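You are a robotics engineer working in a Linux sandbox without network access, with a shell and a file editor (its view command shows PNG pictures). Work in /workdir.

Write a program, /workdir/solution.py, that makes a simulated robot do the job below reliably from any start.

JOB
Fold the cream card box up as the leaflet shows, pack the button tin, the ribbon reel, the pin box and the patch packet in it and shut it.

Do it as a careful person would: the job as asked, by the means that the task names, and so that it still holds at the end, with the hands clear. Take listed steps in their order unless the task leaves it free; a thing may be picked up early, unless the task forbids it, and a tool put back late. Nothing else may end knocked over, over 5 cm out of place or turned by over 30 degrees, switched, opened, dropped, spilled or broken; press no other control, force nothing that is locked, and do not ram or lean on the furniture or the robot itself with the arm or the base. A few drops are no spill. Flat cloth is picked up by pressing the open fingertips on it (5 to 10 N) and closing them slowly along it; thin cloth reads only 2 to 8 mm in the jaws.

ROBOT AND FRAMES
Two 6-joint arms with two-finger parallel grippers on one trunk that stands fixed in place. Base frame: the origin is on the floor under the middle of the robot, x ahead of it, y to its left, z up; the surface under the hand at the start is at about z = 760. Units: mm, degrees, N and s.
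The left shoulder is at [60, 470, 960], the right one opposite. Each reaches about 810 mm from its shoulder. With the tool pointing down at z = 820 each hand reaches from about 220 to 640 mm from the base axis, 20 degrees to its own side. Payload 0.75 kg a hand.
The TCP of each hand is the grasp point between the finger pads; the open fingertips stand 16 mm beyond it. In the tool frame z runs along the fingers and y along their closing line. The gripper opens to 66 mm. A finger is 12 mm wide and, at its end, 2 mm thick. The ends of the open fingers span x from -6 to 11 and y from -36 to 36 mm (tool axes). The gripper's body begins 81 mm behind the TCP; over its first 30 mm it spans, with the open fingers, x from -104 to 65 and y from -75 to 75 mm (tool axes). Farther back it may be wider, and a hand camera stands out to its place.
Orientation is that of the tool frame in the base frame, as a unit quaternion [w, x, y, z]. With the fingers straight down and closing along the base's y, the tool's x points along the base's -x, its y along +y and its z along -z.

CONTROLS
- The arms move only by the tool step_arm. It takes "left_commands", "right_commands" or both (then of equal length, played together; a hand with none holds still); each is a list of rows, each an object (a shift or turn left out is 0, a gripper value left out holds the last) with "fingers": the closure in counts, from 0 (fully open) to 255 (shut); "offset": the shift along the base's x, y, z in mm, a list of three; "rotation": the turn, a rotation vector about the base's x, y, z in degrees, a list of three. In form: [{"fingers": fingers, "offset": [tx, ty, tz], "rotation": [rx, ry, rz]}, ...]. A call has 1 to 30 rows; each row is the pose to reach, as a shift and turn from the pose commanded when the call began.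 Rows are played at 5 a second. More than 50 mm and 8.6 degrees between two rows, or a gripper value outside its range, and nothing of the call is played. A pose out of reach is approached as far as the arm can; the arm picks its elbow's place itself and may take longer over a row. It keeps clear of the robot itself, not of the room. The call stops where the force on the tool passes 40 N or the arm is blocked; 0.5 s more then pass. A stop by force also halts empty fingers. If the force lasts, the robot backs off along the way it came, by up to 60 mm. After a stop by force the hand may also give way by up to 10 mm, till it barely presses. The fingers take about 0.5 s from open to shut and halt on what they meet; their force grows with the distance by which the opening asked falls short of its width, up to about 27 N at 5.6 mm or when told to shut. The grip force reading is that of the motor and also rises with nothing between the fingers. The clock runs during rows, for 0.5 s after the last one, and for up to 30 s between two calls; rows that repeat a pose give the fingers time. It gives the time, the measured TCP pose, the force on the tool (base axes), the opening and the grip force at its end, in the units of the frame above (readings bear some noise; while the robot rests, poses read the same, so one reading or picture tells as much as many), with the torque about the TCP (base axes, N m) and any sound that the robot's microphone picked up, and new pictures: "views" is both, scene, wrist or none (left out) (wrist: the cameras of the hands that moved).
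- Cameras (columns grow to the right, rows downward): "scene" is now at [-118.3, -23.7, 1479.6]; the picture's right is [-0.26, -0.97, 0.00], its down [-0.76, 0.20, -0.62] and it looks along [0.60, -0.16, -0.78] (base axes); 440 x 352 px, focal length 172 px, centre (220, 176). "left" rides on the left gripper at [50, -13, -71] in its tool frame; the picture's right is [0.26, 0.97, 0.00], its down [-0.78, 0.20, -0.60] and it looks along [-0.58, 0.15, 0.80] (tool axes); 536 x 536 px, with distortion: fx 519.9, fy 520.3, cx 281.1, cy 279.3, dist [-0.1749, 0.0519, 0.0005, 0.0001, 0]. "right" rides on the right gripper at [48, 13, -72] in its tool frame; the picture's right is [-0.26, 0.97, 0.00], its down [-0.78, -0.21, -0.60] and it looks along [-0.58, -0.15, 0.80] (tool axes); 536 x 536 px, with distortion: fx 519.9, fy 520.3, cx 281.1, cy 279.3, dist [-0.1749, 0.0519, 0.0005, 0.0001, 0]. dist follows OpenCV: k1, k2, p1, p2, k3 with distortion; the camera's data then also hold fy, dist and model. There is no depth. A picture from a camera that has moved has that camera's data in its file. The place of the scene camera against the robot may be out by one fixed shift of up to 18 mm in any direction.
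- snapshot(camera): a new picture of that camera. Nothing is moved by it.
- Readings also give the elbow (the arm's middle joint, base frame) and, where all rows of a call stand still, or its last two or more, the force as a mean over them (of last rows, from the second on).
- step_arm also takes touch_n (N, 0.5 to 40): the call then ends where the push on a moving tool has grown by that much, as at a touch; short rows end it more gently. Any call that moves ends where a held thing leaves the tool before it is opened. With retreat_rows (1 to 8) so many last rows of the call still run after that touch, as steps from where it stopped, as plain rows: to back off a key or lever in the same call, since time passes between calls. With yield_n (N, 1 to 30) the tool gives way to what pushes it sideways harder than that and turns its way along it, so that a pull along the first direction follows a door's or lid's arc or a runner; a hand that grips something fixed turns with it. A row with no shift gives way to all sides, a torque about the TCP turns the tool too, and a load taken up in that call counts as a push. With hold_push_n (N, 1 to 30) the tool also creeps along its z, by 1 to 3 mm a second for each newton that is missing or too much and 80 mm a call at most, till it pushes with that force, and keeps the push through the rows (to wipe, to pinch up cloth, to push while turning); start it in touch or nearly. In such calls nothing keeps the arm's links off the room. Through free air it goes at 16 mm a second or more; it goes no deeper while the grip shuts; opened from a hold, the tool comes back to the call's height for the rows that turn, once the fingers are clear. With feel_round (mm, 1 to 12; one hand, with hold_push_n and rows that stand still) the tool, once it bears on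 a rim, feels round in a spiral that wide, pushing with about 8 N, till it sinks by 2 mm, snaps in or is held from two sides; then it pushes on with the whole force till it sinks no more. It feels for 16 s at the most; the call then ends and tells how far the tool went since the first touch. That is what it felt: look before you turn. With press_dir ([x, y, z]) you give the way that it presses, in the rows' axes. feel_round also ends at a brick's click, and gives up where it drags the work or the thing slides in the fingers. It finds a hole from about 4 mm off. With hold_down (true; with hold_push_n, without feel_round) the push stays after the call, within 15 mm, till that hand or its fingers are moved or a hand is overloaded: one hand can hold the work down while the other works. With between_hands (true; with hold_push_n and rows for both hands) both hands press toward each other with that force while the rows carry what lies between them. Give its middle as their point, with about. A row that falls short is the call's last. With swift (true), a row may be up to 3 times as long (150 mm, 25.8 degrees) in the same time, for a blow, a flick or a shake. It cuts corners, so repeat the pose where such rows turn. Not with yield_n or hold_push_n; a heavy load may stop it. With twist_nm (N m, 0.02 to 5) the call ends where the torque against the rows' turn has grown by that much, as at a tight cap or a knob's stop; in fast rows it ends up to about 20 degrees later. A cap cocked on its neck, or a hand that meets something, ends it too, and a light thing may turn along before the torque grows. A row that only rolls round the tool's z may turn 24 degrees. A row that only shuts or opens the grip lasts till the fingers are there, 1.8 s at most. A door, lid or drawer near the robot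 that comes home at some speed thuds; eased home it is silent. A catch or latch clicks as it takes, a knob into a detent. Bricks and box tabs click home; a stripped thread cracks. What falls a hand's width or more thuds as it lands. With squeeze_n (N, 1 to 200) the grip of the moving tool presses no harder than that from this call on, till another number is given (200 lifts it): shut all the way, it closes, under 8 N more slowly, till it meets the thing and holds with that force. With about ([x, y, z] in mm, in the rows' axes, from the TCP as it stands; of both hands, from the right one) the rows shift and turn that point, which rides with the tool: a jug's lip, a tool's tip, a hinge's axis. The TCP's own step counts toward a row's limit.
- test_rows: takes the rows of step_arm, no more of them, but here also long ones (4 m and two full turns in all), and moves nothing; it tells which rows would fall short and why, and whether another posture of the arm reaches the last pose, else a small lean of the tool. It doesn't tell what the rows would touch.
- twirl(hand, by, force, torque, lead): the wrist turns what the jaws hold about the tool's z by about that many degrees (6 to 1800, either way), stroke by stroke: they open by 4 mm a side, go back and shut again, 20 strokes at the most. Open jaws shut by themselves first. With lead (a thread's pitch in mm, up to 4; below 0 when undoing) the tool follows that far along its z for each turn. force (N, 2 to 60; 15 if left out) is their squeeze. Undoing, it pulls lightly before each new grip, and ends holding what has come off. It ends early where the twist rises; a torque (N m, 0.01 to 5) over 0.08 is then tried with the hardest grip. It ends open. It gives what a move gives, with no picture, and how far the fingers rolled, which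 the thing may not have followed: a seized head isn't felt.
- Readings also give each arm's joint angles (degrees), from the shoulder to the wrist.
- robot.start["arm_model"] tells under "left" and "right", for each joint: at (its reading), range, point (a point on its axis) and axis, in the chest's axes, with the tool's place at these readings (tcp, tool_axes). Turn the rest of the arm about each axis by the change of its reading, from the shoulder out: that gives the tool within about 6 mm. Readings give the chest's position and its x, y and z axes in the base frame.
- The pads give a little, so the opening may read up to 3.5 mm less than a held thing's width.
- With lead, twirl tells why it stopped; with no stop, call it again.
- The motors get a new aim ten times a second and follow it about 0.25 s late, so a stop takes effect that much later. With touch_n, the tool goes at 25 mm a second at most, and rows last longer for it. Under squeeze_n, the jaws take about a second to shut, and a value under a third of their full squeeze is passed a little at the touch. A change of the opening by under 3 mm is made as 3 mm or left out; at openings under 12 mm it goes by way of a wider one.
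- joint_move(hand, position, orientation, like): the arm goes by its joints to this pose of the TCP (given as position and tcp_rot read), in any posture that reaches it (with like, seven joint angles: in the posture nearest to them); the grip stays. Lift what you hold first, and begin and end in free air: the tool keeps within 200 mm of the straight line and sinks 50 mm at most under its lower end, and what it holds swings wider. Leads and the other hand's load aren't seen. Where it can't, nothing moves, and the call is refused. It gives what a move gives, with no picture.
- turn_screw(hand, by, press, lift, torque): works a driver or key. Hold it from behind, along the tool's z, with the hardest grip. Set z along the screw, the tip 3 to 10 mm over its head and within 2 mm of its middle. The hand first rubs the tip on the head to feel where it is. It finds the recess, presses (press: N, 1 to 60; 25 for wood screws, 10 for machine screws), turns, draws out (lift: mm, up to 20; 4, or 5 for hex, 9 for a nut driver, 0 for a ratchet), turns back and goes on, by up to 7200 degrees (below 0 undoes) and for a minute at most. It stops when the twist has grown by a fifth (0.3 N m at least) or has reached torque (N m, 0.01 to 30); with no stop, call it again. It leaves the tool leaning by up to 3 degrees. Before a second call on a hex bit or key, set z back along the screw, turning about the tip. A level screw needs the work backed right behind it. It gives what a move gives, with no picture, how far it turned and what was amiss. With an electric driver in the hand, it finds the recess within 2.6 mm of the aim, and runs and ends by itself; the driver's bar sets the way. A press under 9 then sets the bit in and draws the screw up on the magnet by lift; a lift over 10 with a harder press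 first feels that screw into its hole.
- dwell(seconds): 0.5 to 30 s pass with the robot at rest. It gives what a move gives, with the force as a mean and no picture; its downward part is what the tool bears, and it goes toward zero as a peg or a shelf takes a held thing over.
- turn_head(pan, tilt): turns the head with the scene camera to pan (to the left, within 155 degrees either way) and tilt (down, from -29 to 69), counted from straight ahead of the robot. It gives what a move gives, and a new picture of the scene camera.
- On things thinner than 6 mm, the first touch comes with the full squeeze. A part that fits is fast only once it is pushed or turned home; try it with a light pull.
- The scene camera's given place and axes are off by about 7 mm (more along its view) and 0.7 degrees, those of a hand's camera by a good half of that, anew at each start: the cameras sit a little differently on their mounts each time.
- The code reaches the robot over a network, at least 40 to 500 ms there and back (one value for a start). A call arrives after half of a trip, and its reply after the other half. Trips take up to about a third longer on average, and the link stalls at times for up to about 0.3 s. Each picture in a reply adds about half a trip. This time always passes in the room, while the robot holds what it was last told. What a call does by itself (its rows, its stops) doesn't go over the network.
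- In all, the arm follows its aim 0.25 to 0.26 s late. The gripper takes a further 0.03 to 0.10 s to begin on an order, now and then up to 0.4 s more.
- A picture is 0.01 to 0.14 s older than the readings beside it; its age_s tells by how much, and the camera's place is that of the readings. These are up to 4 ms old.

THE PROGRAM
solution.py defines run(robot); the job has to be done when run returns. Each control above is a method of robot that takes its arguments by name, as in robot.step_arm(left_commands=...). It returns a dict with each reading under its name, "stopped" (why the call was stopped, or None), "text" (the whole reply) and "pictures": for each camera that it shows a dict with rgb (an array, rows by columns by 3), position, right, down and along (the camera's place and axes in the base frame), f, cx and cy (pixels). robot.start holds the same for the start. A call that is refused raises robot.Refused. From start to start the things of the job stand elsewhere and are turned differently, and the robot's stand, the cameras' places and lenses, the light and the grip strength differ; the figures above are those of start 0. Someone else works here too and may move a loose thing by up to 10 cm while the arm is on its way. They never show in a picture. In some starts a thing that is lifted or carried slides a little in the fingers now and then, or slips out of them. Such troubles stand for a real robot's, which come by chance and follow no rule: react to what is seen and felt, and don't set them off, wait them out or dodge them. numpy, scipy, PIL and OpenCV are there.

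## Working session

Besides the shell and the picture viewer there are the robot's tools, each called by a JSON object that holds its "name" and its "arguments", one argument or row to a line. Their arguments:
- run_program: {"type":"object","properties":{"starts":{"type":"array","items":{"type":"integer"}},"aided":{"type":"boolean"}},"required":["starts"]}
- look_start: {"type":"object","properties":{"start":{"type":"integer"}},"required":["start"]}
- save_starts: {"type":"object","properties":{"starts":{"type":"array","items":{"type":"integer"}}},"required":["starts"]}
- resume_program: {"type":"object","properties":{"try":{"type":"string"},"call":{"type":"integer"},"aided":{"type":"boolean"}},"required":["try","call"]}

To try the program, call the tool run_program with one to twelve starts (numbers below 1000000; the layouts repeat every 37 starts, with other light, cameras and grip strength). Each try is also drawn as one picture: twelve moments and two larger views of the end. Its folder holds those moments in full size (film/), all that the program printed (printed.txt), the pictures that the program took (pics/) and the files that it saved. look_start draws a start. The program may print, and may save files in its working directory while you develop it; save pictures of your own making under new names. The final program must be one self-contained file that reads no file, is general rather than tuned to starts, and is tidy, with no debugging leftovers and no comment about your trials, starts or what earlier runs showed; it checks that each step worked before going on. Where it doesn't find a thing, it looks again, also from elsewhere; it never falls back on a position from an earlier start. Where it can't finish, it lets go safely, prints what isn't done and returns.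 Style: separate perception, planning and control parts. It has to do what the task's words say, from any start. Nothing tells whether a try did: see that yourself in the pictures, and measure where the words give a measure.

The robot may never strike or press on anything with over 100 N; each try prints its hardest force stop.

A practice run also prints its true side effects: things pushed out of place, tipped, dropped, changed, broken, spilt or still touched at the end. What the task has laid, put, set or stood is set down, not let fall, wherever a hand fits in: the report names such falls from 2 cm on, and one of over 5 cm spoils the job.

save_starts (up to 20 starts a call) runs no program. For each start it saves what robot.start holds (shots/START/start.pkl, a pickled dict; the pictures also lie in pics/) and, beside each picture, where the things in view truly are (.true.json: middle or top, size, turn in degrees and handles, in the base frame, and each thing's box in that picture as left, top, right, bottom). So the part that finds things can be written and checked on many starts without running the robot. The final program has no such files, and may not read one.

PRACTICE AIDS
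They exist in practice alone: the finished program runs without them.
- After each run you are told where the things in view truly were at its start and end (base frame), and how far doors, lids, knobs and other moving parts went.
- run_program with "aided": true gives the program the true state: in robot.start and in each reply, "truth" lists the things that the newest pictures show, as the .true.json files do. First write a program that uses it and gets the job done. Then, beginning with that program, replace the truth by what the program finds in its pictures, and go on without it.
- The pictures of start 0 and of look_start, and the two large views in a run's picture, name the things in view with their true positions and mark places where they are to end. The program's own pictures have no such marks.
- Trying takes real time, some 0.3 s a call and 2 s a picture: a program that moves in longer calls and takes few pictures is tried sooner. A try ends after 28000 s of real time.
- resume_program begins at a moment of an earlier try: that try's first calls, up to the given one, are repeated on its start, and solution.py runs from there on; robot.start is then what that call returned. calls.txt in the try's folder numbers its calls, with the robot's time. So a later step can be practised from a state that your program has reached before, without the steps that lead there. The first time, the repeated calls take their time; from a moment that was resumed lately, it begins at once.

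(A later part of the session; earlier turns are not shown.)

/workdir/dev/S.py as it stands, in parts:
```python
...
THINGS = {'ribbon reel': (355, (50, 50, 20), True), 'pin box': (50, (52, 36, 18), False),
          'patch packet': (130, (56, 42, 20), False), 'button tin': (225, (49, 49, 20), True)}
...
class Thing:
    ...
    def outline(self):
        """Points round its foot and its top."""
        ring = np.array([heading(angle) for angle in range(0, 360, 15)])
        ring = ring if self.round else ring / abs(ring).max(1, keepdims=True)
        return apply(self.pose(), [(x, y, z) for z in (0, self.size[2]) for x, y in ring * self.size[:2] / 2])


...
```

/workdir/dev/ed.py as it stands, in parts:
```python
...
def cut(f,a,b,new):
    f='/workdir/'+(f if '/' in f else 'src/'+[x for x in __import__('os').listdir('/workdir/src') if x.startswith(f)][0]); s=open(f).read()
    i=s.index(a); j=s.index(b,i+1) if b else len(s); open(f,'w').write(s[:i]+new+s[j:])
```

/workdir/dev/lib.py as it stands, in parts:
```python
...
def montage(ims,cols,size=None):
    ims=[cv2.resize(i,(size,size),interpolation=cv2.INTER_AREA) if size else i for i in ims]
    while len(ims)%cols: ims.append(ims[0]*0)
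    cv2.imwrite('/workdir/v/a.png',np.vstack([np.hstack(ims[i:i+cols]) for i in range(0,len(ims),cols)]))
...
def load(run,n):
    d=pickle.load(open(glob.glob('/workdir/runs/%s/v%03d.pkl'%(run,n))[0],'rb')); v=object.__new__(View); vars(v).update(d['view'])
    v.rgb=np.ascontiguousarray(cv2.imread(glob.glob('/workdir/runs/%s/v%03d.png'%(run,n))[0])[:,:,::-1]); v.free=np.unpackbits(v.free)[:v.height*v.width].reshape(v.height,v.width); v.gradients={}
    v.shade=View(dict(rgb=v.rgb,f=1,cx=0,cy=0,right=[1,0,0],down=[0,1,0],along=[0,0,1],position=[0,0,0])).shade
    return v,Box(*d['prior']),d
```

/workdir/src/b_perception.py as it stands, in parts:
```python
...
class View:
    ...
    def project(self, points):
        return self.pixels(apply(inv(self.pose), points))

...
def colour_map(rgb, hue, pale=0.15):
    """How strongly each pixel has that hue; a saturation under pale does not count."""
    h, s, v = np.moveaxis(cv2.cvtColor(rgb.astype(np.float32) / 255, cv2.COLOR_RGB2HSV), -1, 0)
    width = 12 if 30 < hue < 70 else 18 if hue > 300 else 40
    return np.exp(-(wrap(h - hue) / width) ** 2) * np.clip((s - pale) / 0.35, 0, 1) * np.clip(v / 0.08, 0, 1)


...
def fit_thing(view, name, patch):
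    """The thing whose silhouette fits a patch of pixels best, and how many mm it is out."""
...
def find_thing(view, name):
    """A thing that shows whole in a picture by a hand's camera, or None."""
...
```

```bash
cd /workdir; cat src/b_perception.py
```

```text
# ======================================================================================
# Perception
# ======================================================================================

class View:
    """A picture with its camera's model and pose, and a mask of what the fingers leave free."""

    def __init__(self, picture, T=None):
        self.rgb = np.ascontiguousarray(picture['rgb'])
        self.height, self.width = self.rgb.shape[:2]
        self.focal = np.array([picture['f'], picture.get('fy', picture['f'])])
        self.centre = np.array([picture['cx'], picture['cy']])
        self.dist = np.array(picture.get('dist', np.zeros(5)), float)
        axes = np.array([picture['right'], picture['down'], picture['along']], float).T
        self.pose = pose(ortho(axes), picture['position']) if T is None else T
        self.shade = np.log(self.rgb.astype(np.float32) @ np.float32([0.15, 0.35, 0.5]) + 10)
        self.free = np.zeros((self.height, self.width), np.uint8)
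        self.free[3:-3, 3:-3] = 1
        self.gradients = {}
        self.joints = None

    def mask_fingers(self, mount, gap, margin):
        for sign in (1, -1):
            points = apply(inv(mount), finger_points(sign, gap))
            outline = np.clip(self.pixels(points[points[:, 2] > 3]), -3000, 3000).astype(np.int32)
            hidden = cv2.fillConvexPoly(np.zeros_like(self.free), cv2.convexHull(outline), 1)
            self.free[cv2.dilate(hidden, np.ones((2 * margin + 1,) * 2, np.uint8)) > 0] = 0

    def pixels(self, X):
        """Projects points that are given in the camera's frame."""
        depth = np.maximum(X[..., 2], 1.0)
        x, y = X[..., 0] / depth, X[..., 1] / depth
        k1, k2, p1, p2, _ = self.dist
        r2 = np.minimum(x * x + y * y, 1.2)
        k = 1 + k1 * r2 + k2 * r2 * r2
        bent = [x * k + 2 * p1 * x * y + p2 * (r2 + 2 * x * x), y * k + p1 * (r2 + 2 * y * y) + 2 * p2 * x * y]
        return np.stack(bent, -1) * self.focal + self.centre

    def project(self, points):
        return self.pixels(apply(inv(self.pose), points))

    def on_level(self, uv, height):
        """Roughly, the point at that height that shows at a pixel."""
        ray = self.pose[:3, :3] @ (*(uv - self.centre) / self.focal, 1)
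        return self.pose[:3, 3] + ray * (height - self.pose[2, 3]) / min(ray[2], -0.05)

    def shows(self, uv):
        u = np.clip(np.rint(uv[..., 0]), 0, self.width - 1).astype(int)
        v = np.clip(np.rint(uv[..., 1]), 0, self.height - 1).astype(int)
        return self.free[v, u] > 0

    def darkening(self, uv, normals, blur):
        """How much darker the picture gets across the normals."""
        if blur not in self.gradients:
            soft = cv2.GaussianBlur(self.shade, (0, 0), blur)
            slopes = [cv2.Sobel(soft, cv2.CV_32F, 1, 0), cv2.Sobel(soft, cv2.CV_32F, 0, 1)]
            self.gradients[blur] = np.dstack(slopes) * (-blur * 2.5 / 8)
        uv = uv.astype(np.float32)
        return (cv2.remap(self.gradients[blur], uv[..., 0], uv[..., 1], cv2.INTER_LINEAR) * normals).sum(-1)


class Edges:
    """The edges of the box that a camera should see: points on the panels, and their places in the picture."""

    def __init__(self, view, box, camera=None, among=NAMES):
        camera = view.pose if camera is None else camera
        frames = panel_frames(box.angles)
        stack = np.array([frames[name] for name in NAMES])
        eye = apply(inv(box.pose), camera[:3, 3])
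        eyes = np.array([apply(inv(frame), eye) for frame in stack])

        if box.angles['top'] + box.angles['inner'] > 170:  # the inner wall covers them
            among = [name for name in among if 'front ear' not in name]
        rows = SAMPLES[np.isin(SAMPLES[:, 0], [NAMES.index(name) for name in among])]
        panel, joined, beside = rows[:, [0, 5, 6]].astype(int).T
        upper = eyes[panel, 2] > CARD / 2
        bend = np.degrees(np.arccos(np.clip((stack[panel, :3, 2] * stack[joined, :3, 2]).sum(1), -1, 1)))
        crease = joined >= 0
        inset = np.where(crease & upper, CARD / 2 * np.tan(np.radians(np.minimum(bend, 120) / 2)), 0)
        points = np.c_[rows[:, 1:3] - inset[:, None] * rows[:, 3:5], upper * CARD]
        outward = np.c_[rows[:, 3:5], np.zeros(len(rows))]
        sight = eyes[panel] - points
        sight /= np.linalg.norm(sight, axis=1, keepdims=True)
        cut_shows = ~crease & ((sight * outward).sum(1) > 0.15)
        level = stack[panel, 2, 2] > 0.97
        keep = np.where(crease, (bend > 35) & (abs(sight[:, 2]) > 0.2), cut_shows | (abs(sight[:, 2]) > 0.1))

        # Where the cut face of a raised panel shows, it is a dark band with a second border.
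        band = cut_shows & ~level & ((sight * outward).sum(1) > 0.5)
        pick = np.r_[np.flatnonzero(keep), np.flatnonzero(band)]
        second = np.arange(len(pick)) >= keep.sum()
        self.panel, self.points = panel[pick], points[pick]
        self.points[second, 2] = CARD - self.points[second, 2]
        across = np.c_[np.zeros((len(pick), 2)), np.where(upper[pick] ^ second, -1.0, 1.0)]
        away = np.where(cut_shows[pick, None], across, outward[pick])
        self.darker = ~crease[pick] & ~second & (level | cut_shows)[pick]
        self.crowded = (beside[pick] >= 0) & ~crease[pick] & level[pick] & (stack[beside[pick], 2, 2] > 0.97)
        self.weight = np.where(crease[pick], 0.5, 1.0)

        to_camera = inv(camera) @ box.pose
        placed = self.placed(box.angles)
        self.uv = view.pixels(apply(to_camera, placed))
        step = [view.pixels(apply(to_camera, placed + np.einsum('nij,nj->ni', stack[self.panel, :3, :3], d))) - self.uv
                for d in (np.cross((0, 0, 1), outward[pick]), away)]
        self.normals = step[0][:, ::-1] * (1, -1) / (np.linalg.norm(step[0], axis=1, keepdims=True) + 1e-9)
        self.normals *= np.sign((self.normals * step[1]).sum(1) + 1e-12)[:, None]
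        unhidden = apply(to_camera, placed)[:, 2] > 30
        for index, name in enumerate(NAMES):
            ray = apply(inv(stack[index]), placed) - eyes[index]
            for face in (0.3, CARD - 0.3):
                t = (face - eyes[index, 2]) / np.where(abs(ray[:, 2]) < 1e-6, 1e-6, ray[:, 2])
                before = (t > 0) & ((1 - t) * np.linalg.norm(ray, axis=1) > 3.5) & (self.panel != index)
                if before.any():
                    hit = eyes[index] + t[:, None] * ray
                    unhidden &= ~(before & inside(PANELS[name][3], hit[:, 0], hit[:, 1]))
        self.select(unhidden)

    def select(self, mask):
        for key, value in vars(self).items():
            setattr(self, key, value[mask])
        return self

    def swing_with(self, name):
        """Which points lie far enough beyond a crease to tell its angle."""
        _, middle, outward, _ = PANELS[name]
        hanging = np.isin(self.panel, [NAMES.index(far) for far in beyond(name)])
        return hanging & ((self.points[:, :2] - middle) @ outward > 18)

    def placed(self, angles):
        """The points in the box's frame."""
        frames = panel_frames(angles)
        stack = np.array([frames[name] for name in NAMES])[self.panel]
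        return np.einsum('nij,nj->ni', stack[:, :3, :3], self.points) + stack[:, :3, 3]

    def strength(self, view, uv, blur):
        """Contrast of each edge at the places uv (trials, edges, 2)."""
        step = view.darkening(uv, self.normals, blur)
        return np.where(self.darker, step, 0.8 * abs(step))

    def match(self, view, reach):
        """Keeps the edges that are found within reach pixels, and notes where."""
        steps = np.arange(-reach, reach + 0.01, 0.5)
        s = self.strength(view, self.uv + steps[:, None, None] * self.normals, 1.0).T
        merit = np.sqrt(np.clip(s, 0, None)) * np.exp(-0.5 * (steps / (0.8 * reach)) ** 2)
        merit[:, 1:-1] *= (s[:, 1:-1] >= s[:, :-2]) & (s[:, 1:-1] > s[:, 2:])
        merit[:, [0, -1]] = 0
        k, n = np.clip(merit.argmax(1), 1, len(steps) - 2), np.arange(len(s))
        a, b, c = s[n, k - 1], s[n, k], s[n, k + 1]
        self.offset = steps[k] + 0.25 * (a - c) / np.minimum(a - 2 * b + c, -1e-6)
        self.found = self.uv + self.offset[:, None] * self.normals
        self.weight = self.weight * np.clip(b / 0.1, 0, 1)
        return self.select((merit[n, k] > 0) & (b > 0.04))

    def misfit(self, view, to_camera, angles):
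        uv = view.pixels(apply(to_camera, self.placed(angles)))
        return ((uv - self.found) * self.normals).sum(1) * self.weight


def beyond(name):
    """A panel and all that hang on it."""
    return [name] + [far for other in HINGES if PANELS[other][0] == name for far in beyond(other)]


def search_place(view, box, reach, turn, step, blur):
    """The shift and turn on the table, about the box's supposed pose, that fits the picture best."""
    loose = [far for name, doubt in box.doubt.items() if doubt > 5 for far in beyond(name)]
    grid = np.arange(-reach, reach + 0.1, step)
    shifts = np.stack(np.meshgrid(grid, grid, [0.0]), -1).reshape(-1, 1, 3)
    to_camera = inv(view.pose)
    best = (-np.inf, box.pose)
    for angle in np.arange(-turn, turn + 0.01, step / 3):
        trial = Box(box.pose @ turn_about('z', (0, -40, 0), angle), box.angles)
        edges = Edges(view, trial, among=[name for name in NAMES if name not in loose])
        edges.select(~edges.crowded)
        if len(edges.uv) < 10:
            continue
        edges.select(slice(None, None, 1 + len(edges.uv) // 200))
        uv = view.pixels(apply(to_camera @ trial.pose, edges.placed(box.angles)) + shifts @ to_camera[:3, :3].T)
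        contrast = np.clip(edges.strength(view, uv, blur), -0.1, 0.25) - 0.02
        score = (contrast * edges.weight * view.shows(uv)).mean(1)
        if score.max() > best[0]:
            best = (score.max(), shift(*shifts[score.argmax(), 0]) @ trial.pose)
    return best[1]


def search_angle(view, box, camera, name):
    """The angle of one crease that fits the picture best; the expected one is favoured a little."""
    loose = [far for other in beyond(name)[1:] if box.doubt.get(other, 0) > 5 for far in beyond(other)]
    among = [far for far in beyond(name) if far not in loose]
    trials = np.arange(-42.0 if 'ear' in name else -3.0, 110.0, 1.5)
    trials = trials[abs(trials - np.clip(box.angles[name], 0, 100)) < 3.2 * box.doubt[name]] if 'ear' not in name else trials
    scores = -np.minimum(0.1 * ((trials - box.angles[name]) / box.doubt[name]) ** 2, 1.0)
    for k, angle in enumerate(trials):
        edges = Edges(view, Box(box.pose, {**box.angles, name: angle}), camera, among)
        edges.select(view.shows(edges.uv) & ~edges.crowded & edges.swing_with(name))
        if len(edges.uv):
            scores[k] += (np.clip(edges.strength(view, edges.uv[None], 1.3), -0.03, 0.15) - 0.06)[0] @ edges.weight
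    return float(trials[np.argmax(scores)])


class Fit:
    """Fits the box's pose and doubtful angles to one picture.  play: how far the camera may be off (degrees, mm)."""

    def __init__(self, view, box, play=(0.3, 1.0), reach=10.0):
        self.view, self.prior, self.play = view, box, np.repeat(play, 3)
        self.free = [name for name in HINGES if box.doubt.get(name, 0) > 0]
        self.x = np.r_[place_of(box.pose), np.zeros(6), [box.angles[name] for name in self.free]]
        self.expected = self.x.copy()
        self.spread = np.r_[30, 30, 8, self.play, [box.doubt[name] for name in self.free]]
        self.error = self.spread
        loose = [name for name in self.free if box.doubt[name] > 5]
        firm = [name for name in NAMES if not any(name in beyond(other) for other in loose)]
        for share in (1.0, 0.6, 0.4):
            self.refine(max(2.5, share * reach), firm)
        for name in loose:
            self.x[9 + self.free.index(name)] = search_angle(view, self.box(), self.camera(), name)
        for pixels in (4.0, 2.5, 2.0):
            self.refine(pixels, NAMES)
        self.due, self.edges = self.visible(NAMES), self.visible(NAMES)
        if len(self.edges.uv):
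            self.edges.match(view, 2.0).select(abs(self.edges.offset) < 1.2)

    def box(self, x=None):
        x = self.x if x is None else x
        return Box(on_table(*x[:3]), {**self.prior.angles, **dict(zip(self.free, x[9:]))}, self.prior.doubt)

    def camera(self, x=None):
        return self.view.pose @ twist((self.x if x is None else x)[3:9], np.array([0, 0, -100.0]))

    def visible(self, among):
        edges = Edges(self.view, self.box(), self.camera(), among)
        return edges.select(self.view.shows(edges.uv))

    def refine(self, reach, among):
        edges = self.visible(among)
        if reach > 5:
            edges.select(~edges.crowded)
        if len(edges.uv) < 8 or len(edges.match(self.view, reach).uv) < 8:
            return

        def residuals(x):
            box = self.box(x)
            misfit = edges.misfit(self.view, inv(self.camera(x)) @ box.pose, box.angles) / (reach / 3)
            return np.r_[np.sign(misfit) * np.sqrt(np.log1p(misfit ** 2)), (x - self.expected) / self.spread]

        solution = least_squares(residuals, self.x, x_scale=self.spread, max_nfev=12)
        self.x = solution.x
        self.error = np.sqrt(np.diag(np.linalg.inv(solution.jac.T @ solution.jac)))

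    def agreement(self, name=None):
        """The share of the edges, or of those that tell one angle, that the picture bears out, and their number."""
        met, due = [edges.weight @ (~edges.crowded & (edges.swing_with(name) if name else True))
                    for edges in (self.edges, self.due)]
        return met / max(due, 1.0), due

    def merit(self):
        share, due = self.agreement()
        return (share - 0.35) * due

    def sound(self):
        """Whether the picture settles the box's pose."""
        share, due = self.agreement()
        least = 0.46 if due > 150 and self.prior.angles['front'] > 78 else 0.56  # a folded box has many faint edges
        return share > least and due > 50 and self.error[:2].max() < 3.0 and self.error[2] < 0.8

    def shows(self, name):
        share, due = self.agreement(name)
        return share > 0.55 and due > 6

    def result(self):
        box = self.box()
        for name, error in zip(self.free, self.error[9:]):
            box.doubt[name] = float(np.clip(3 * error, 2.0, max(2.0, self.prior.doubt[name])))
        return box


def find_box(view, box):
    """The box near where it was, or farther off if that fits the picture clearly better."""
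    def fit_within(reach, turn, step):
        guess = Box(search_place(view, box, reach, turn, step, step), box.angles, box.doubt)
        return Fit(view, guess, reach=2.5 * step)

    fit = fit_within(9, 2, 3.0)
    for search in ((36, 9, 4.0), (114, 48, 6.0)):
        if fit.agreement()[0] < 0.78 or not fit.sound():
            wide = fit_within(*search)
            fit = wide if wide.merit() > 1.1 * fit.merit() + 3 else fit

    # The edges of a wall run side by side, and one may have been taken for another.
    if fit.agreement()[0] < 0.6:
        found = fit.box().pose
        for x, y in ((0, 10), (0, -10), (8, 0), (-8, 0)):
            beside = Fit(view, Box(found @ shift(x, y, 0), box.angles, box.doubt), reach=5.0)
            fit = beside if beside.merit() > fit.merit() + 2 else fit

    # Creases that the picture does not bear out may have been knocked, so they are sought anew.
    amiss = [name for name in fit.free if fit.agreement(name)[0] < 0.5 and fit.agreement(name)[1] > 6]
    if amiss:
        doubt = {name: 7.0 for near in amiss for name in beyond(near) if name in fit.free and name != 'top'}
        found = fit.box()
        anew = Fit(view, Box(found.pose, {**found.angles, **{name: box.angles[name] for name in doubt}},
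                             {**box.doubt, **doubt}), reach=6.0)
        fit = anew if anew.merit() > fit.merit() + 2 else fit
    return fit


def find_blank(view):
    """The flat blank in a picture of the whole table."""
    best = None
    for y in (-130, -280, -430):
        guess = Box(search_place(view, Box(on_table(430, y, 0)), 130, 30, 7.5, 1.0))
        fit = Fit(view, guess, reach=2.5)
        if best is None or fit.merit() > best.merit():
            best = fit
    return best


OFFSET_SPREAD = np.array([1.5, 0.5, 0.5, 3, 1.5, 3, 0.4, 0.4, 0.4, 3, 3, 6, 0.3, 0.3, 0.3])


def adjust_arm(arm, fits, box, box_known):
    """Sets the arm's offsets, and the box's pose unless it is known, so that the fitted pictures agree."""
    start = place_of(box.pose)
    points = [fit.edges.placed(box.angles) for fit in fits]
    # Where the other arm has told the box's pose, this arm's foot takes up that arm's error.
    spread = np.r_[OFFSET_SPREAD, (12, 12, 1, 0.01, 0.01, 0.01) if box_known else (1, 1, 1, 30, 30, 5)]

    def misfits(x):
        arm.offsets = x[:18]
        for fit, placed in zip(fits, points):
            to_camera = inv(arm.camera(fit.view.joints)) @ on_table(*x[18:])
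            yield ((fit.view.pixels(apply(to_camera, placed)) - fit.edges.found) * fit.edges.normals).sum(1)

    def residuals(x):
        priors = (x - np.r_[np.zeros(18), start]) / spread
        return np.concatenate([priors] + [misfit * 10 / np.sqrt(len(misfit)) for misfit in misfits(x)])

    x = least_squares(residuals, np.r_[arm.offsets, start], x_scale=np.r_[OFFSET_SPREAD, 1, 1, 1, 3, 3, 1]).x
    return Box(on_table(*x[18:]), box.angles, box.doubt), [np.sqrt(np.mean(misfit ** 2)) for misfit in misfits(x)]


def fit_blank(arm, view, box, rough):
    """The blank in a picture by a camera whose pose is roughly or fairly well known; None if unclear."""
    view.pose = arm.camera(view.joints)
    search = (72, 10, 4.0, 4.0) if rough else (15, 3, 3.0, 3.0)
    fit = Fit(view, Box(search_place(view, box, *search), box.angles), play=(3.0, 10.0) if rough else (1.0, 4.0))
    share, due = fit.agreement()
    return fit if share > (0.7 if any(box.angles.values()) else 0.85) and due > 70 else None


def calibrate_arm(arm, views, box, box_known):
    """Learns an arm's offsets from pictures of the blank.  Gives the box, and how many pictures agree."""
    fits = []
    for rough in (True, False, False):
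        fits = [fit for fit in (fit_blank(arm, view, box, rough) for view in views) if fit]
        while fits:
            box, errors = adjust_arm(arm, fits, box, box_known)
            if max(errors) < 1.8:
                break
            fits.pop(int(np.argmax(errors)))
    return box, len(fits)


def colour_map(rgb, hue, pale=0.15):
    """How strongly each pixel has that hue; a saturation under pale does not count."""
    h, s, v = np.moveaxis(cv2.cvtColor(rgb.astype(np.float32) / 255, cv2.COLOR_RGB2HSV), -1, 0)
    width = 12 if 30 < hue < 70 else 18 if hue > 300 else 40
    return np.exp(-(wrap(h - hue) / width) ** 2) * np.clip((s - pale) / 0.35, 0, 1) * np.clip(v / 0.08, 0, 1)


def plan_view(view, centre, half, step, height):
    """The picture redrawn as a map of the level plane at that height, with the x and y of its pixels."""
    x, y = np.meshgrid(*[c + np.arange(-half, half + step, step) for c in centre[:2]], indexing='ij')
    uv = view.project(np.dstack([x, y, np.full_like(x, height)])).astype(np.float32)
    return cv2.remap(view.rgb, uv[..., 0], uv[..., 1], cv2.INTER_LINEAR), view.shows(uv), x, y


def patch_map(view, name, centre, half):
    """How well a patch of a thing's colour and size stands out, at each x and y about a centre."""
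    step = 3.0
    rgb, shown, x, y = plan_view(view, centre, half + 60, step, TABLE + 18)
    radius = step * np.hypot(*np.mgrid[-20:21, -20:21])
    core, ring = radius < 27, (radius > 35) & (radius < 58)
    score = cv2.filter2D(colour_map(rgb, THINGS[name][0]) * shown, -1, core / core.sum() - 2.5 * ring / ring.sum())
    return [a[20:-20, 20:-20] for a in (score, x, y)]


def colour_peaks(view, name, centre, half, count=3):
    """The places on the table that look most like a thing."""
    score, x, y = patch_map(view, name, centre, half)
    for _ in range(count):
        peak = np.array([x.flat[score.argmax()], y.flat[score.argmax()]])
        score[np.hypot(x - peak[0], y - peak[1]) < 90] = -np.inf
        yield peak


def find_tray(view):
    """The tray's pose and the rough places of the things, from the square in which they lie on it."""
    maps = {name: patch_map(view, name, (410, 100), 260) for name in THINGS}
    _, x, y = maps['pin box']
    wide = {name: cv2.dilate(np.minimum(maps[name][0], 0.3), np.ones((5, 5))) for name in THINGS}
    best = (-np.inf,)
    for yaw in range(0, 90, 6):
        steps = [np.rint(61 / 3 * heading(yaw + 45 + 90 * k)).astype(int) for k in range(4)]
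        rolled = {(name, k): np.roll(wide[name], -steps[k], (0, 1)) for name in THINGS for k in range(4)}
        for order in itertools.permutations(range(4)):
            score = sum(rolled[pair] for pair in zip(THINGS, order))[21:-21, 21:-21]
            if score.max() > best[0]:
                best = (score.max(), np.add(np.unravel_index(score.argmax(), score.shape), 21), steps, order)
    merit, middle, steps, order = best
    places = {}
    for name, k in zip(THINGS, order):
        i, j = middle + steps[k]
        near = np.where(np.hypot(x - x[i, j], y - y[i, j]) < 16, maps[name][0], -9)
        places[name] = np.array([x.flat[near.argmax()], y.flat[near.argmax()]])
    centre = np.mean(list(places.values()), 0)
    yaw = bearing(sum(heading(4 * bearing(p - centre) - 180) for p in places.values())) / 4
    return (on_table(*centre, yaw), places) if merit > 0.4 else None


def fit_thing(view, name, patch):
    """The thing whose silhouette fits a patch of pixels best, and how many mm it is out."""
    directions = np.array([heading(angle) for angle in range(0, 360, 12)]).T
    seen = (patch @ directions).max(0)
    middle = view.on_level(patch.mean(0), SHELF + 10)
    scale = np.linalg.norm(middle - view.pose[:3, 3]) / view.focal[0]
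    _, (long, short, height), is_round = THINGS[name]
    fits = []
    for size in [(long, short, height)] + ([] if is_round else [(long, height, short)]):
        def misfit(x):
            return np.r_[((view.project(Thing(name, x[:3], size).outline()) @ directions).max(0) - seen) * scale - x[3],
                         0.7 * (x[3] - (2.5 if name == 'ribbon reel' else 0.0))]  # the reel has a white rim

        for yaw in (0,) if is_round else (0, 60, 120):
            solution = least_squares(misfit, (*middle[:2], yaw, 0), max_nfev=20)
            error = np.sqrt(np.mean(solution.fun ** 2))
            if 1.5 < error < 4:  # glare may have taken the colour from a corner
                solution = least_squares(misfit, solution.x, loss='cauchy', max_nfev=30)
                error = min(error, 0.8 + np.percentile(abs(solution.fun), 75))
            fits.append((Thing(name, solution.x[:3], size), error + 0.2 * (size[2] > height)))
    return min(fits, key=lambda fit: fit[1])


def find_thing(view, name):
    """A thing that shows whole in a picture by a hand's camera, or None."""
    soft = cv2.GaussianBlur(view.rgb, (0, 0), 0.9)
    coloured = cv2.morphologyEx((colour_map(soft, THINGS[name][0], 0.3) > 0.4).astype(np.uint8), cv2.MORPH_OPEN, np.ones((2, 2)))
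    clear = cv2.erode(view.free, np.ones((3, 3)))
    count, labels, stats, _ = cv2.connectedComponentsWithStats(cv2.dilate(coloured, np.ones((7, 7))))
    fits = []
    for k in np.flatnonzero(stats[:, cv2.CC_STAT_AREA] > 700):
        v, u = np.nonzero((labels == k) & (coloured > 0))
        if k and clear[v, u].all():
            fits.append(fit_thing(view, name, cv2.convexHull(np.c_[u, v].astype(np.int32))[:, 0] - 0.5))
    thing, error = min(fits, key=lambda fit: fit[1], default=(None, np.inf))
    return thing if error < 2.0 else None
```

```bash
cd /workdir; cat dev/lib.py; cat dev/tt.py; ls runs/097_start23 | head -20; cat > dev/t23.py <<'E'
from lib import *
for n in (83,85,99):
    view,box,d=load('097_start23',n)
    name='pin box'
    soft = cv2.GaussianBlur(view.rgb, (0, 0), 0.9)
    coloured = cv2.morphologyEx((colour_map(soft, THINGS[name][0], 0.3) > 0.4).astype(np.uint8), cv2.MORPH_OPEN, np.ones((2, 2)))
    clear = cv2.erode(view.free, np.ones((3, 3)))
    count, labels, stats, _ = cv2.connectedComponentsWithStats(cv2.dilate(coloured, np.ones((7, 7))))
    for k in np.flatnonzero(stats[:, cv2.CC_STAT_AREA] > 700):
        v, u = np.nonzero((labels == k) & (coloured > 0))
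        if k:
            t,e=fit_thing(view, name, cv2.convexHull(np.c_[u, v].astype(np.int32))[:, 0] - 0.5)
            print(n,k,len(u),clear[v,u].mean(),t.place.round(1),t.size,round(e,2))
    img=view.rgb.copy(); img[coloured>0]=(img[coloured>0]*0.5+np.array([127,0,127])).astype(np.uint8); img[view.free==0]//=2
    cv2.imwrite('/workdir/v/t%d.png'%n,img[...,::-1])
im=np.hstack([cv2.imread('/workdir/v/t%d.png'%n) for n in (83,85,99)])
cv2.imwrite('/workdir/v/a.png',im)
E
cd dev && python3 t23.py
```

```text
import glob,pickle,json,sys,time
for _f in sorted(glob.glob('/workdir/src/[a-e]_*.py')): exec(compile(open(_f).read(),_f,'exec'))
np.set_printoptions(precision=1,suppress=True,linewidth=200)
def draw(view,box,camera=None,gamma=.6):
    im=(255*(view.rgb/255.)**gamma).astype(np.uint8)[:,:,::-1].copy(); e=Edges(view,box,camera); e.select(view.shows(e.uv))
    for p,d in zip(e.uv,e.darker): cv2.circle(im,tuple(int(v*16) for v in p),14,(0,0,255) if d else (0,255,255),-1,cv2.LINE_AA,4)
    return im
def montage(ims,cols,size=None):
    ims=[cv2.resize(i,(size,size),interpolation=cv2.INTER_AREA) if size else i for i in ims]
    while len(ims)%cols: ims.append(ims[0]*0)
    cv2.imwrite('/workdir/v/a.png',np.vstack([np.hstack(ims[i:i+cols]) for i in range(0,len(ims),cols)]))
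def shot(s):
    r=pickle.load(open('/workdir/shots/%d/start.pkl'%s,'rb')); T={}
    for f in glob.glob('/workdir/shots/%d/pics/*.true.json'%s):
        d=json.load(open(f)); T.update({t['name']:t for t in (d if isinstance(d,list) else d['things'])})
    return r,T
def load(run,n):
    d=pickle.load(open(glob.glob('/workdir/runs/%s/v%03d.pkl'%(run,n))[0],'rb')); v=object.__new__(View); vars(v).update(d['view'])
    v.rgb=np.ascontiguousarray(cv2.imread(glob.glob('/workdir/runs/%s/v%03d.png'%(run,n))[0])[:,:,::-1]); v.free=np.unpackbits(v.free)[:v.height*v.width].reshape(v.height,v.width); v.gradients={}
    v.shade=View(dict(rgb=v.rgb,f=1,cx=0,cy=0,right=[1,0,0],down=[0,1,0],along=[0,0,1],position=[0,0,0])).shade
    return v,Box(*d['prior']),d
import sys; sys.path.insert(0,'/workdir/dev')
from lib import *
from multiprocessing import Pool
jobs=[]
for f in sorted(glob.glob('/workdir/runs/091*/log.txt')):
    jobs+=[(f.split('/')[-2],int(n)) for n in re.findall(r'things v(\d+)',open(f).read())]
def one(j):
    v,b,d=load(*j); out=[]
    for name in THINGS:
        t=find_thing(v,name); tr=d['things'][name]
        if t: out.append((j,name,t.place[:2]-tr['centre'][:2],0 if t.round else wrap(t.place[2]-tr['yaw'],180),t.size[2]>25,t.place))
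    return out
res={(r[0],r[1]):r[2:] for rs in Pool(2).map(one,jobs) for r in rs}
pickle.dump(res,open('/workdir/dev/tt_%s.pkl'%sys.argv[1],'wb')); print(len(jobs),len(res))
if len(sys.argv)>2:
    old=pickle.load(open('/workdir/dev/tt_%s.pkl'%sys.argv[2],'rb'))
    print('lost',[k for k in old if k not in res])
    for k in res:
        if k not in old: print('new',k,res[k][0],'%.0f'%res[k][1],res[k][2])
        elif abs(res[k][0]-old[k][0]).max()>1.5 or abs(res[k][1]-old[k][1])>4 or res[k][2]!=old[k][2]: print('moved',k,old[k][0],res[k][0],'%.0f %.0f'%(old[k][1],res[k][1]),res[k][2])
    print('yaw rms old/new',[np.sqrt(np.mean([v[1]**2 for v in r.values() if v[1]])) for r in (old,res)])
calls.txt
ck_crease_front.pkl
ck_crease_hem.pkl
ck_crease_lid.pkl
ck_find_work.pkl
ck_fold_ears.pkl
ck_fold_sides.pkl
ck_raise_lid.pkl
ck_tuck_front.pkl
film
film.png
log.txt
pics
printed.txt
solution.py
trace.txt
v001.pkl
v001.png
v002.pkl
v002.png
83 1 14437 1.0 [430.4  23.9  37.8] (52, 36, 18) 2.76
85 1 14517 1.0 [430.3  23.6  37.6] (52, 36, 18) 2.64
99 1 14551 1.0 [429.3  23.3  40.7] (52, 36, 18) 2.53
```

View /workdir/v/a.png

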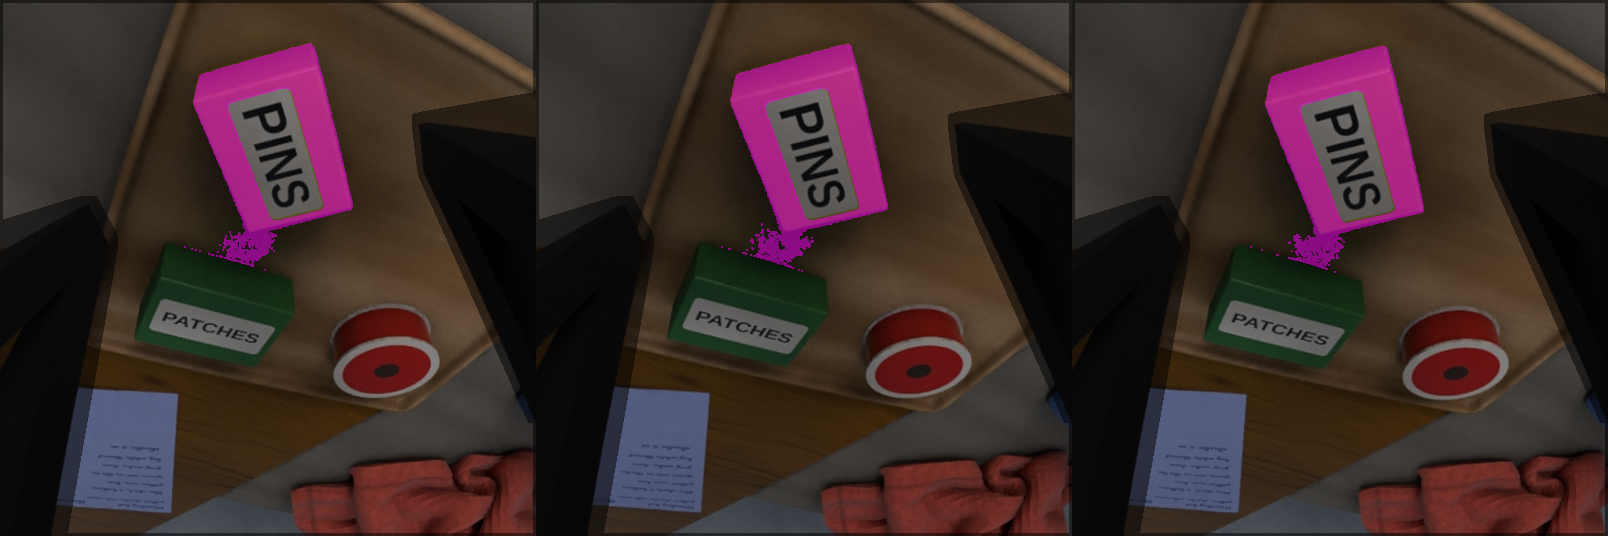

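```bash
cd /workdir/dev; cat > p1.py <<'E'
from ed import *
cut('b','def find_thing(view, name):',None,'''def find_thing(view, name):
    """A thing that shows whole in a picture by a hand's camera, or None."""
    colour = colour_map(cv2.GaussianBlur(view.rgb, (0, 0), 0.9), THINGS[name][0], 0.3)
    clear = cv2.erode(view.free, np.ones((3, 3)))
    for least, grain in ((0.4, 2), (0.6, 4), (0.25, 4)):  # the ground may share some colour, or the thing lack some
        coloured = cv2.morphologyEx((colour > least).astype(np.uint8), cv2.MORPH_OPEN, np.ones((grain, grain)))
        _, labels, stats, _ = cv2.connectedComponentsWithStats(cv2.dilate(coloured, np.ones((7, 7))))
        fits = []
        for k in np.flatnonzero(stats[:, cv2.CC_STAT_AREA] > 700):
            v, u = np.nonzero((labels == k) & (coloured > 0))
            if k and clear[v, u].all():
                fits.append(fit_thing(view, name, cv2.convexHull(np.c_[u, v].astype(np.int32))[:, 0] - 0.5))
        thing, error = min(fits, key=lambda fit: fit[1], default=(None, np.inf))
        if error < (2.0 if grain == 2 else 1.5):
            return thing
    return None
''')
E
cat ed.py; python3 tt.py old; python3 p1.py; python3 tt.py new old; cat > t23.py <<'E'
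from lib import *
for n in (83,85,99):
    view,box,d=load('097_start23',n)
    t=find_thing(view,'pin box'); print(n,t and t.place, d['things']['pin box'])
E
python3 t23.py
```

```text
def sub(f,a,b,n=1):
    f='/workdir/'+(f if '/' in f else 'src/'+[x for x in __import__('os').listdir('/workdir/src') if x.startswith(f)][0]); s=open(f).read()
    assert s.count(a)>=1,('missing',a[:60]); assert n==0 or s.count(a)==n,('count',s.count(a),a[:60]); open(f,'w').write(s.replace(a,b))
def cut(f,a,b,new):
    f='/workdir/'+(f if '/' in f else 'src/'+[x for x in __import__('os').listdir('/workdir/src') if x.startswith(f)][0]); s=open(f).read()
    i=s.index(a); j=s.index(b,i+1) if b else len(s); open(f,'w').write(s[:i]+new+s[j:])
191 262
191 267
lost []
new (('091_start0', 85), 'pin box') [ 1.  23.4] 0 True
new (('091_start17', 85), 'ribbon reel') [-4.3  8.5] 0 False
new (('091_start5', 86), 'ribbon reel') [-5.1  0.8] 0 False
new (('091_start5', 92), 'patch packet') [-4.7  5.1] -0 False
new (('091_start8', 91), 'ribbon reel') [ 12.2 -10.9] 0 False
yaw rms old/new [np.float64(0.89286332105898), np.float64(0.8881788081282876)]
83 [422.6  21.2  53.5] {'name': 'pin box', 'centre': [398.0, 28.0, 773.0], 'size': [52.0, 36.0, 18.0], 'yaw': 55.0, 'tilt': 0, 'foot_top_z': [764.0, 782.0]}
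85 [422.4  21.   53.6] {'name': 'pin box', 'centre': [398.0, 28.0, 773.0], 'size': [52.0, 36.0, 18.0], 'yaw': 55.0, 'tilt': 0, 'foot_top_z': [764.0, 782.0]}
99 [422.1  20.6  53.5] {'name': 'pin box', 'centre': [398.0, 28.0, 773.0], 'size': [52.0, 36.0, 18.0], 'yaw': 55.0, 'tilt': 0, 'foot_top_z': [764.0, 782.0]}
```

```bash
cd /workdir/dev; cat > t24.py <<'E'
from lib import *
ims=[]
for run,n,name in (('091_start0',85,'pin box'),('091_start17',85,'ribbon reel'),('091_start5',92,'patch packet'),('091_start8',91,'ribbon reel')):
    view,box,d=load(run,n)
    t=find_thing(view,name); print(run,n,t.place,t.size,d['things'][name])
    im=(255*(view.rgb/255.)**.6).astype(np.uint8)[:,:,::-1].copy()
    for p in view.project(t.outline()): cv2.circle(im,tuple(int(v) for v in p),1,(255,0,255),-1)
    ims.append(im)
montage(ims,4,380)
E
python3 t24.py
```

```text
091_start0 85 [ 356.  -164.6   -4.5] (52, 18, 36) {'name': 'pin box', 'centre': [355.0, -188.0, 772.0], 'size': [52.0, 36.0, 18.0], 'yaw': -5.0, 'tilt': 0, 'foot_top_z': [763.0, 781.0]}
091_start17 85 [415.7 138.5   2.4] (50, 50, 20) {'name': 'ribbon reel', 'centre': [420.0, 130.0, 774.0], 'size': [50.0, 50.0, 20.0], 'yaw': 95.0, 'tilt': 0, 'foot_top_z': [764.0, 784.0]}
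091_start5 92 [ 359.3 -187.9   -5.4] (56, 42, 20) {'name': 'patch packet', 'centre': [364.0, -193.0, 773.0], 'size': [56.0, 42.0, 20.0], 'yaw': 175.0, 'tilt': 0, 'foot_top_z': [763.0, 783.0]}
091_start8 91 [490.2 134.1   2.3] (50, 50, 20) {'name': 'ribbon reel', 'centre': [478.0, 145.0, 774.0], 'size': [50.0, 50.0, 20.0], 'yaw': 116.0, 'tilt': 0, 'foot_top_z': [764.0, 784.0]}
```

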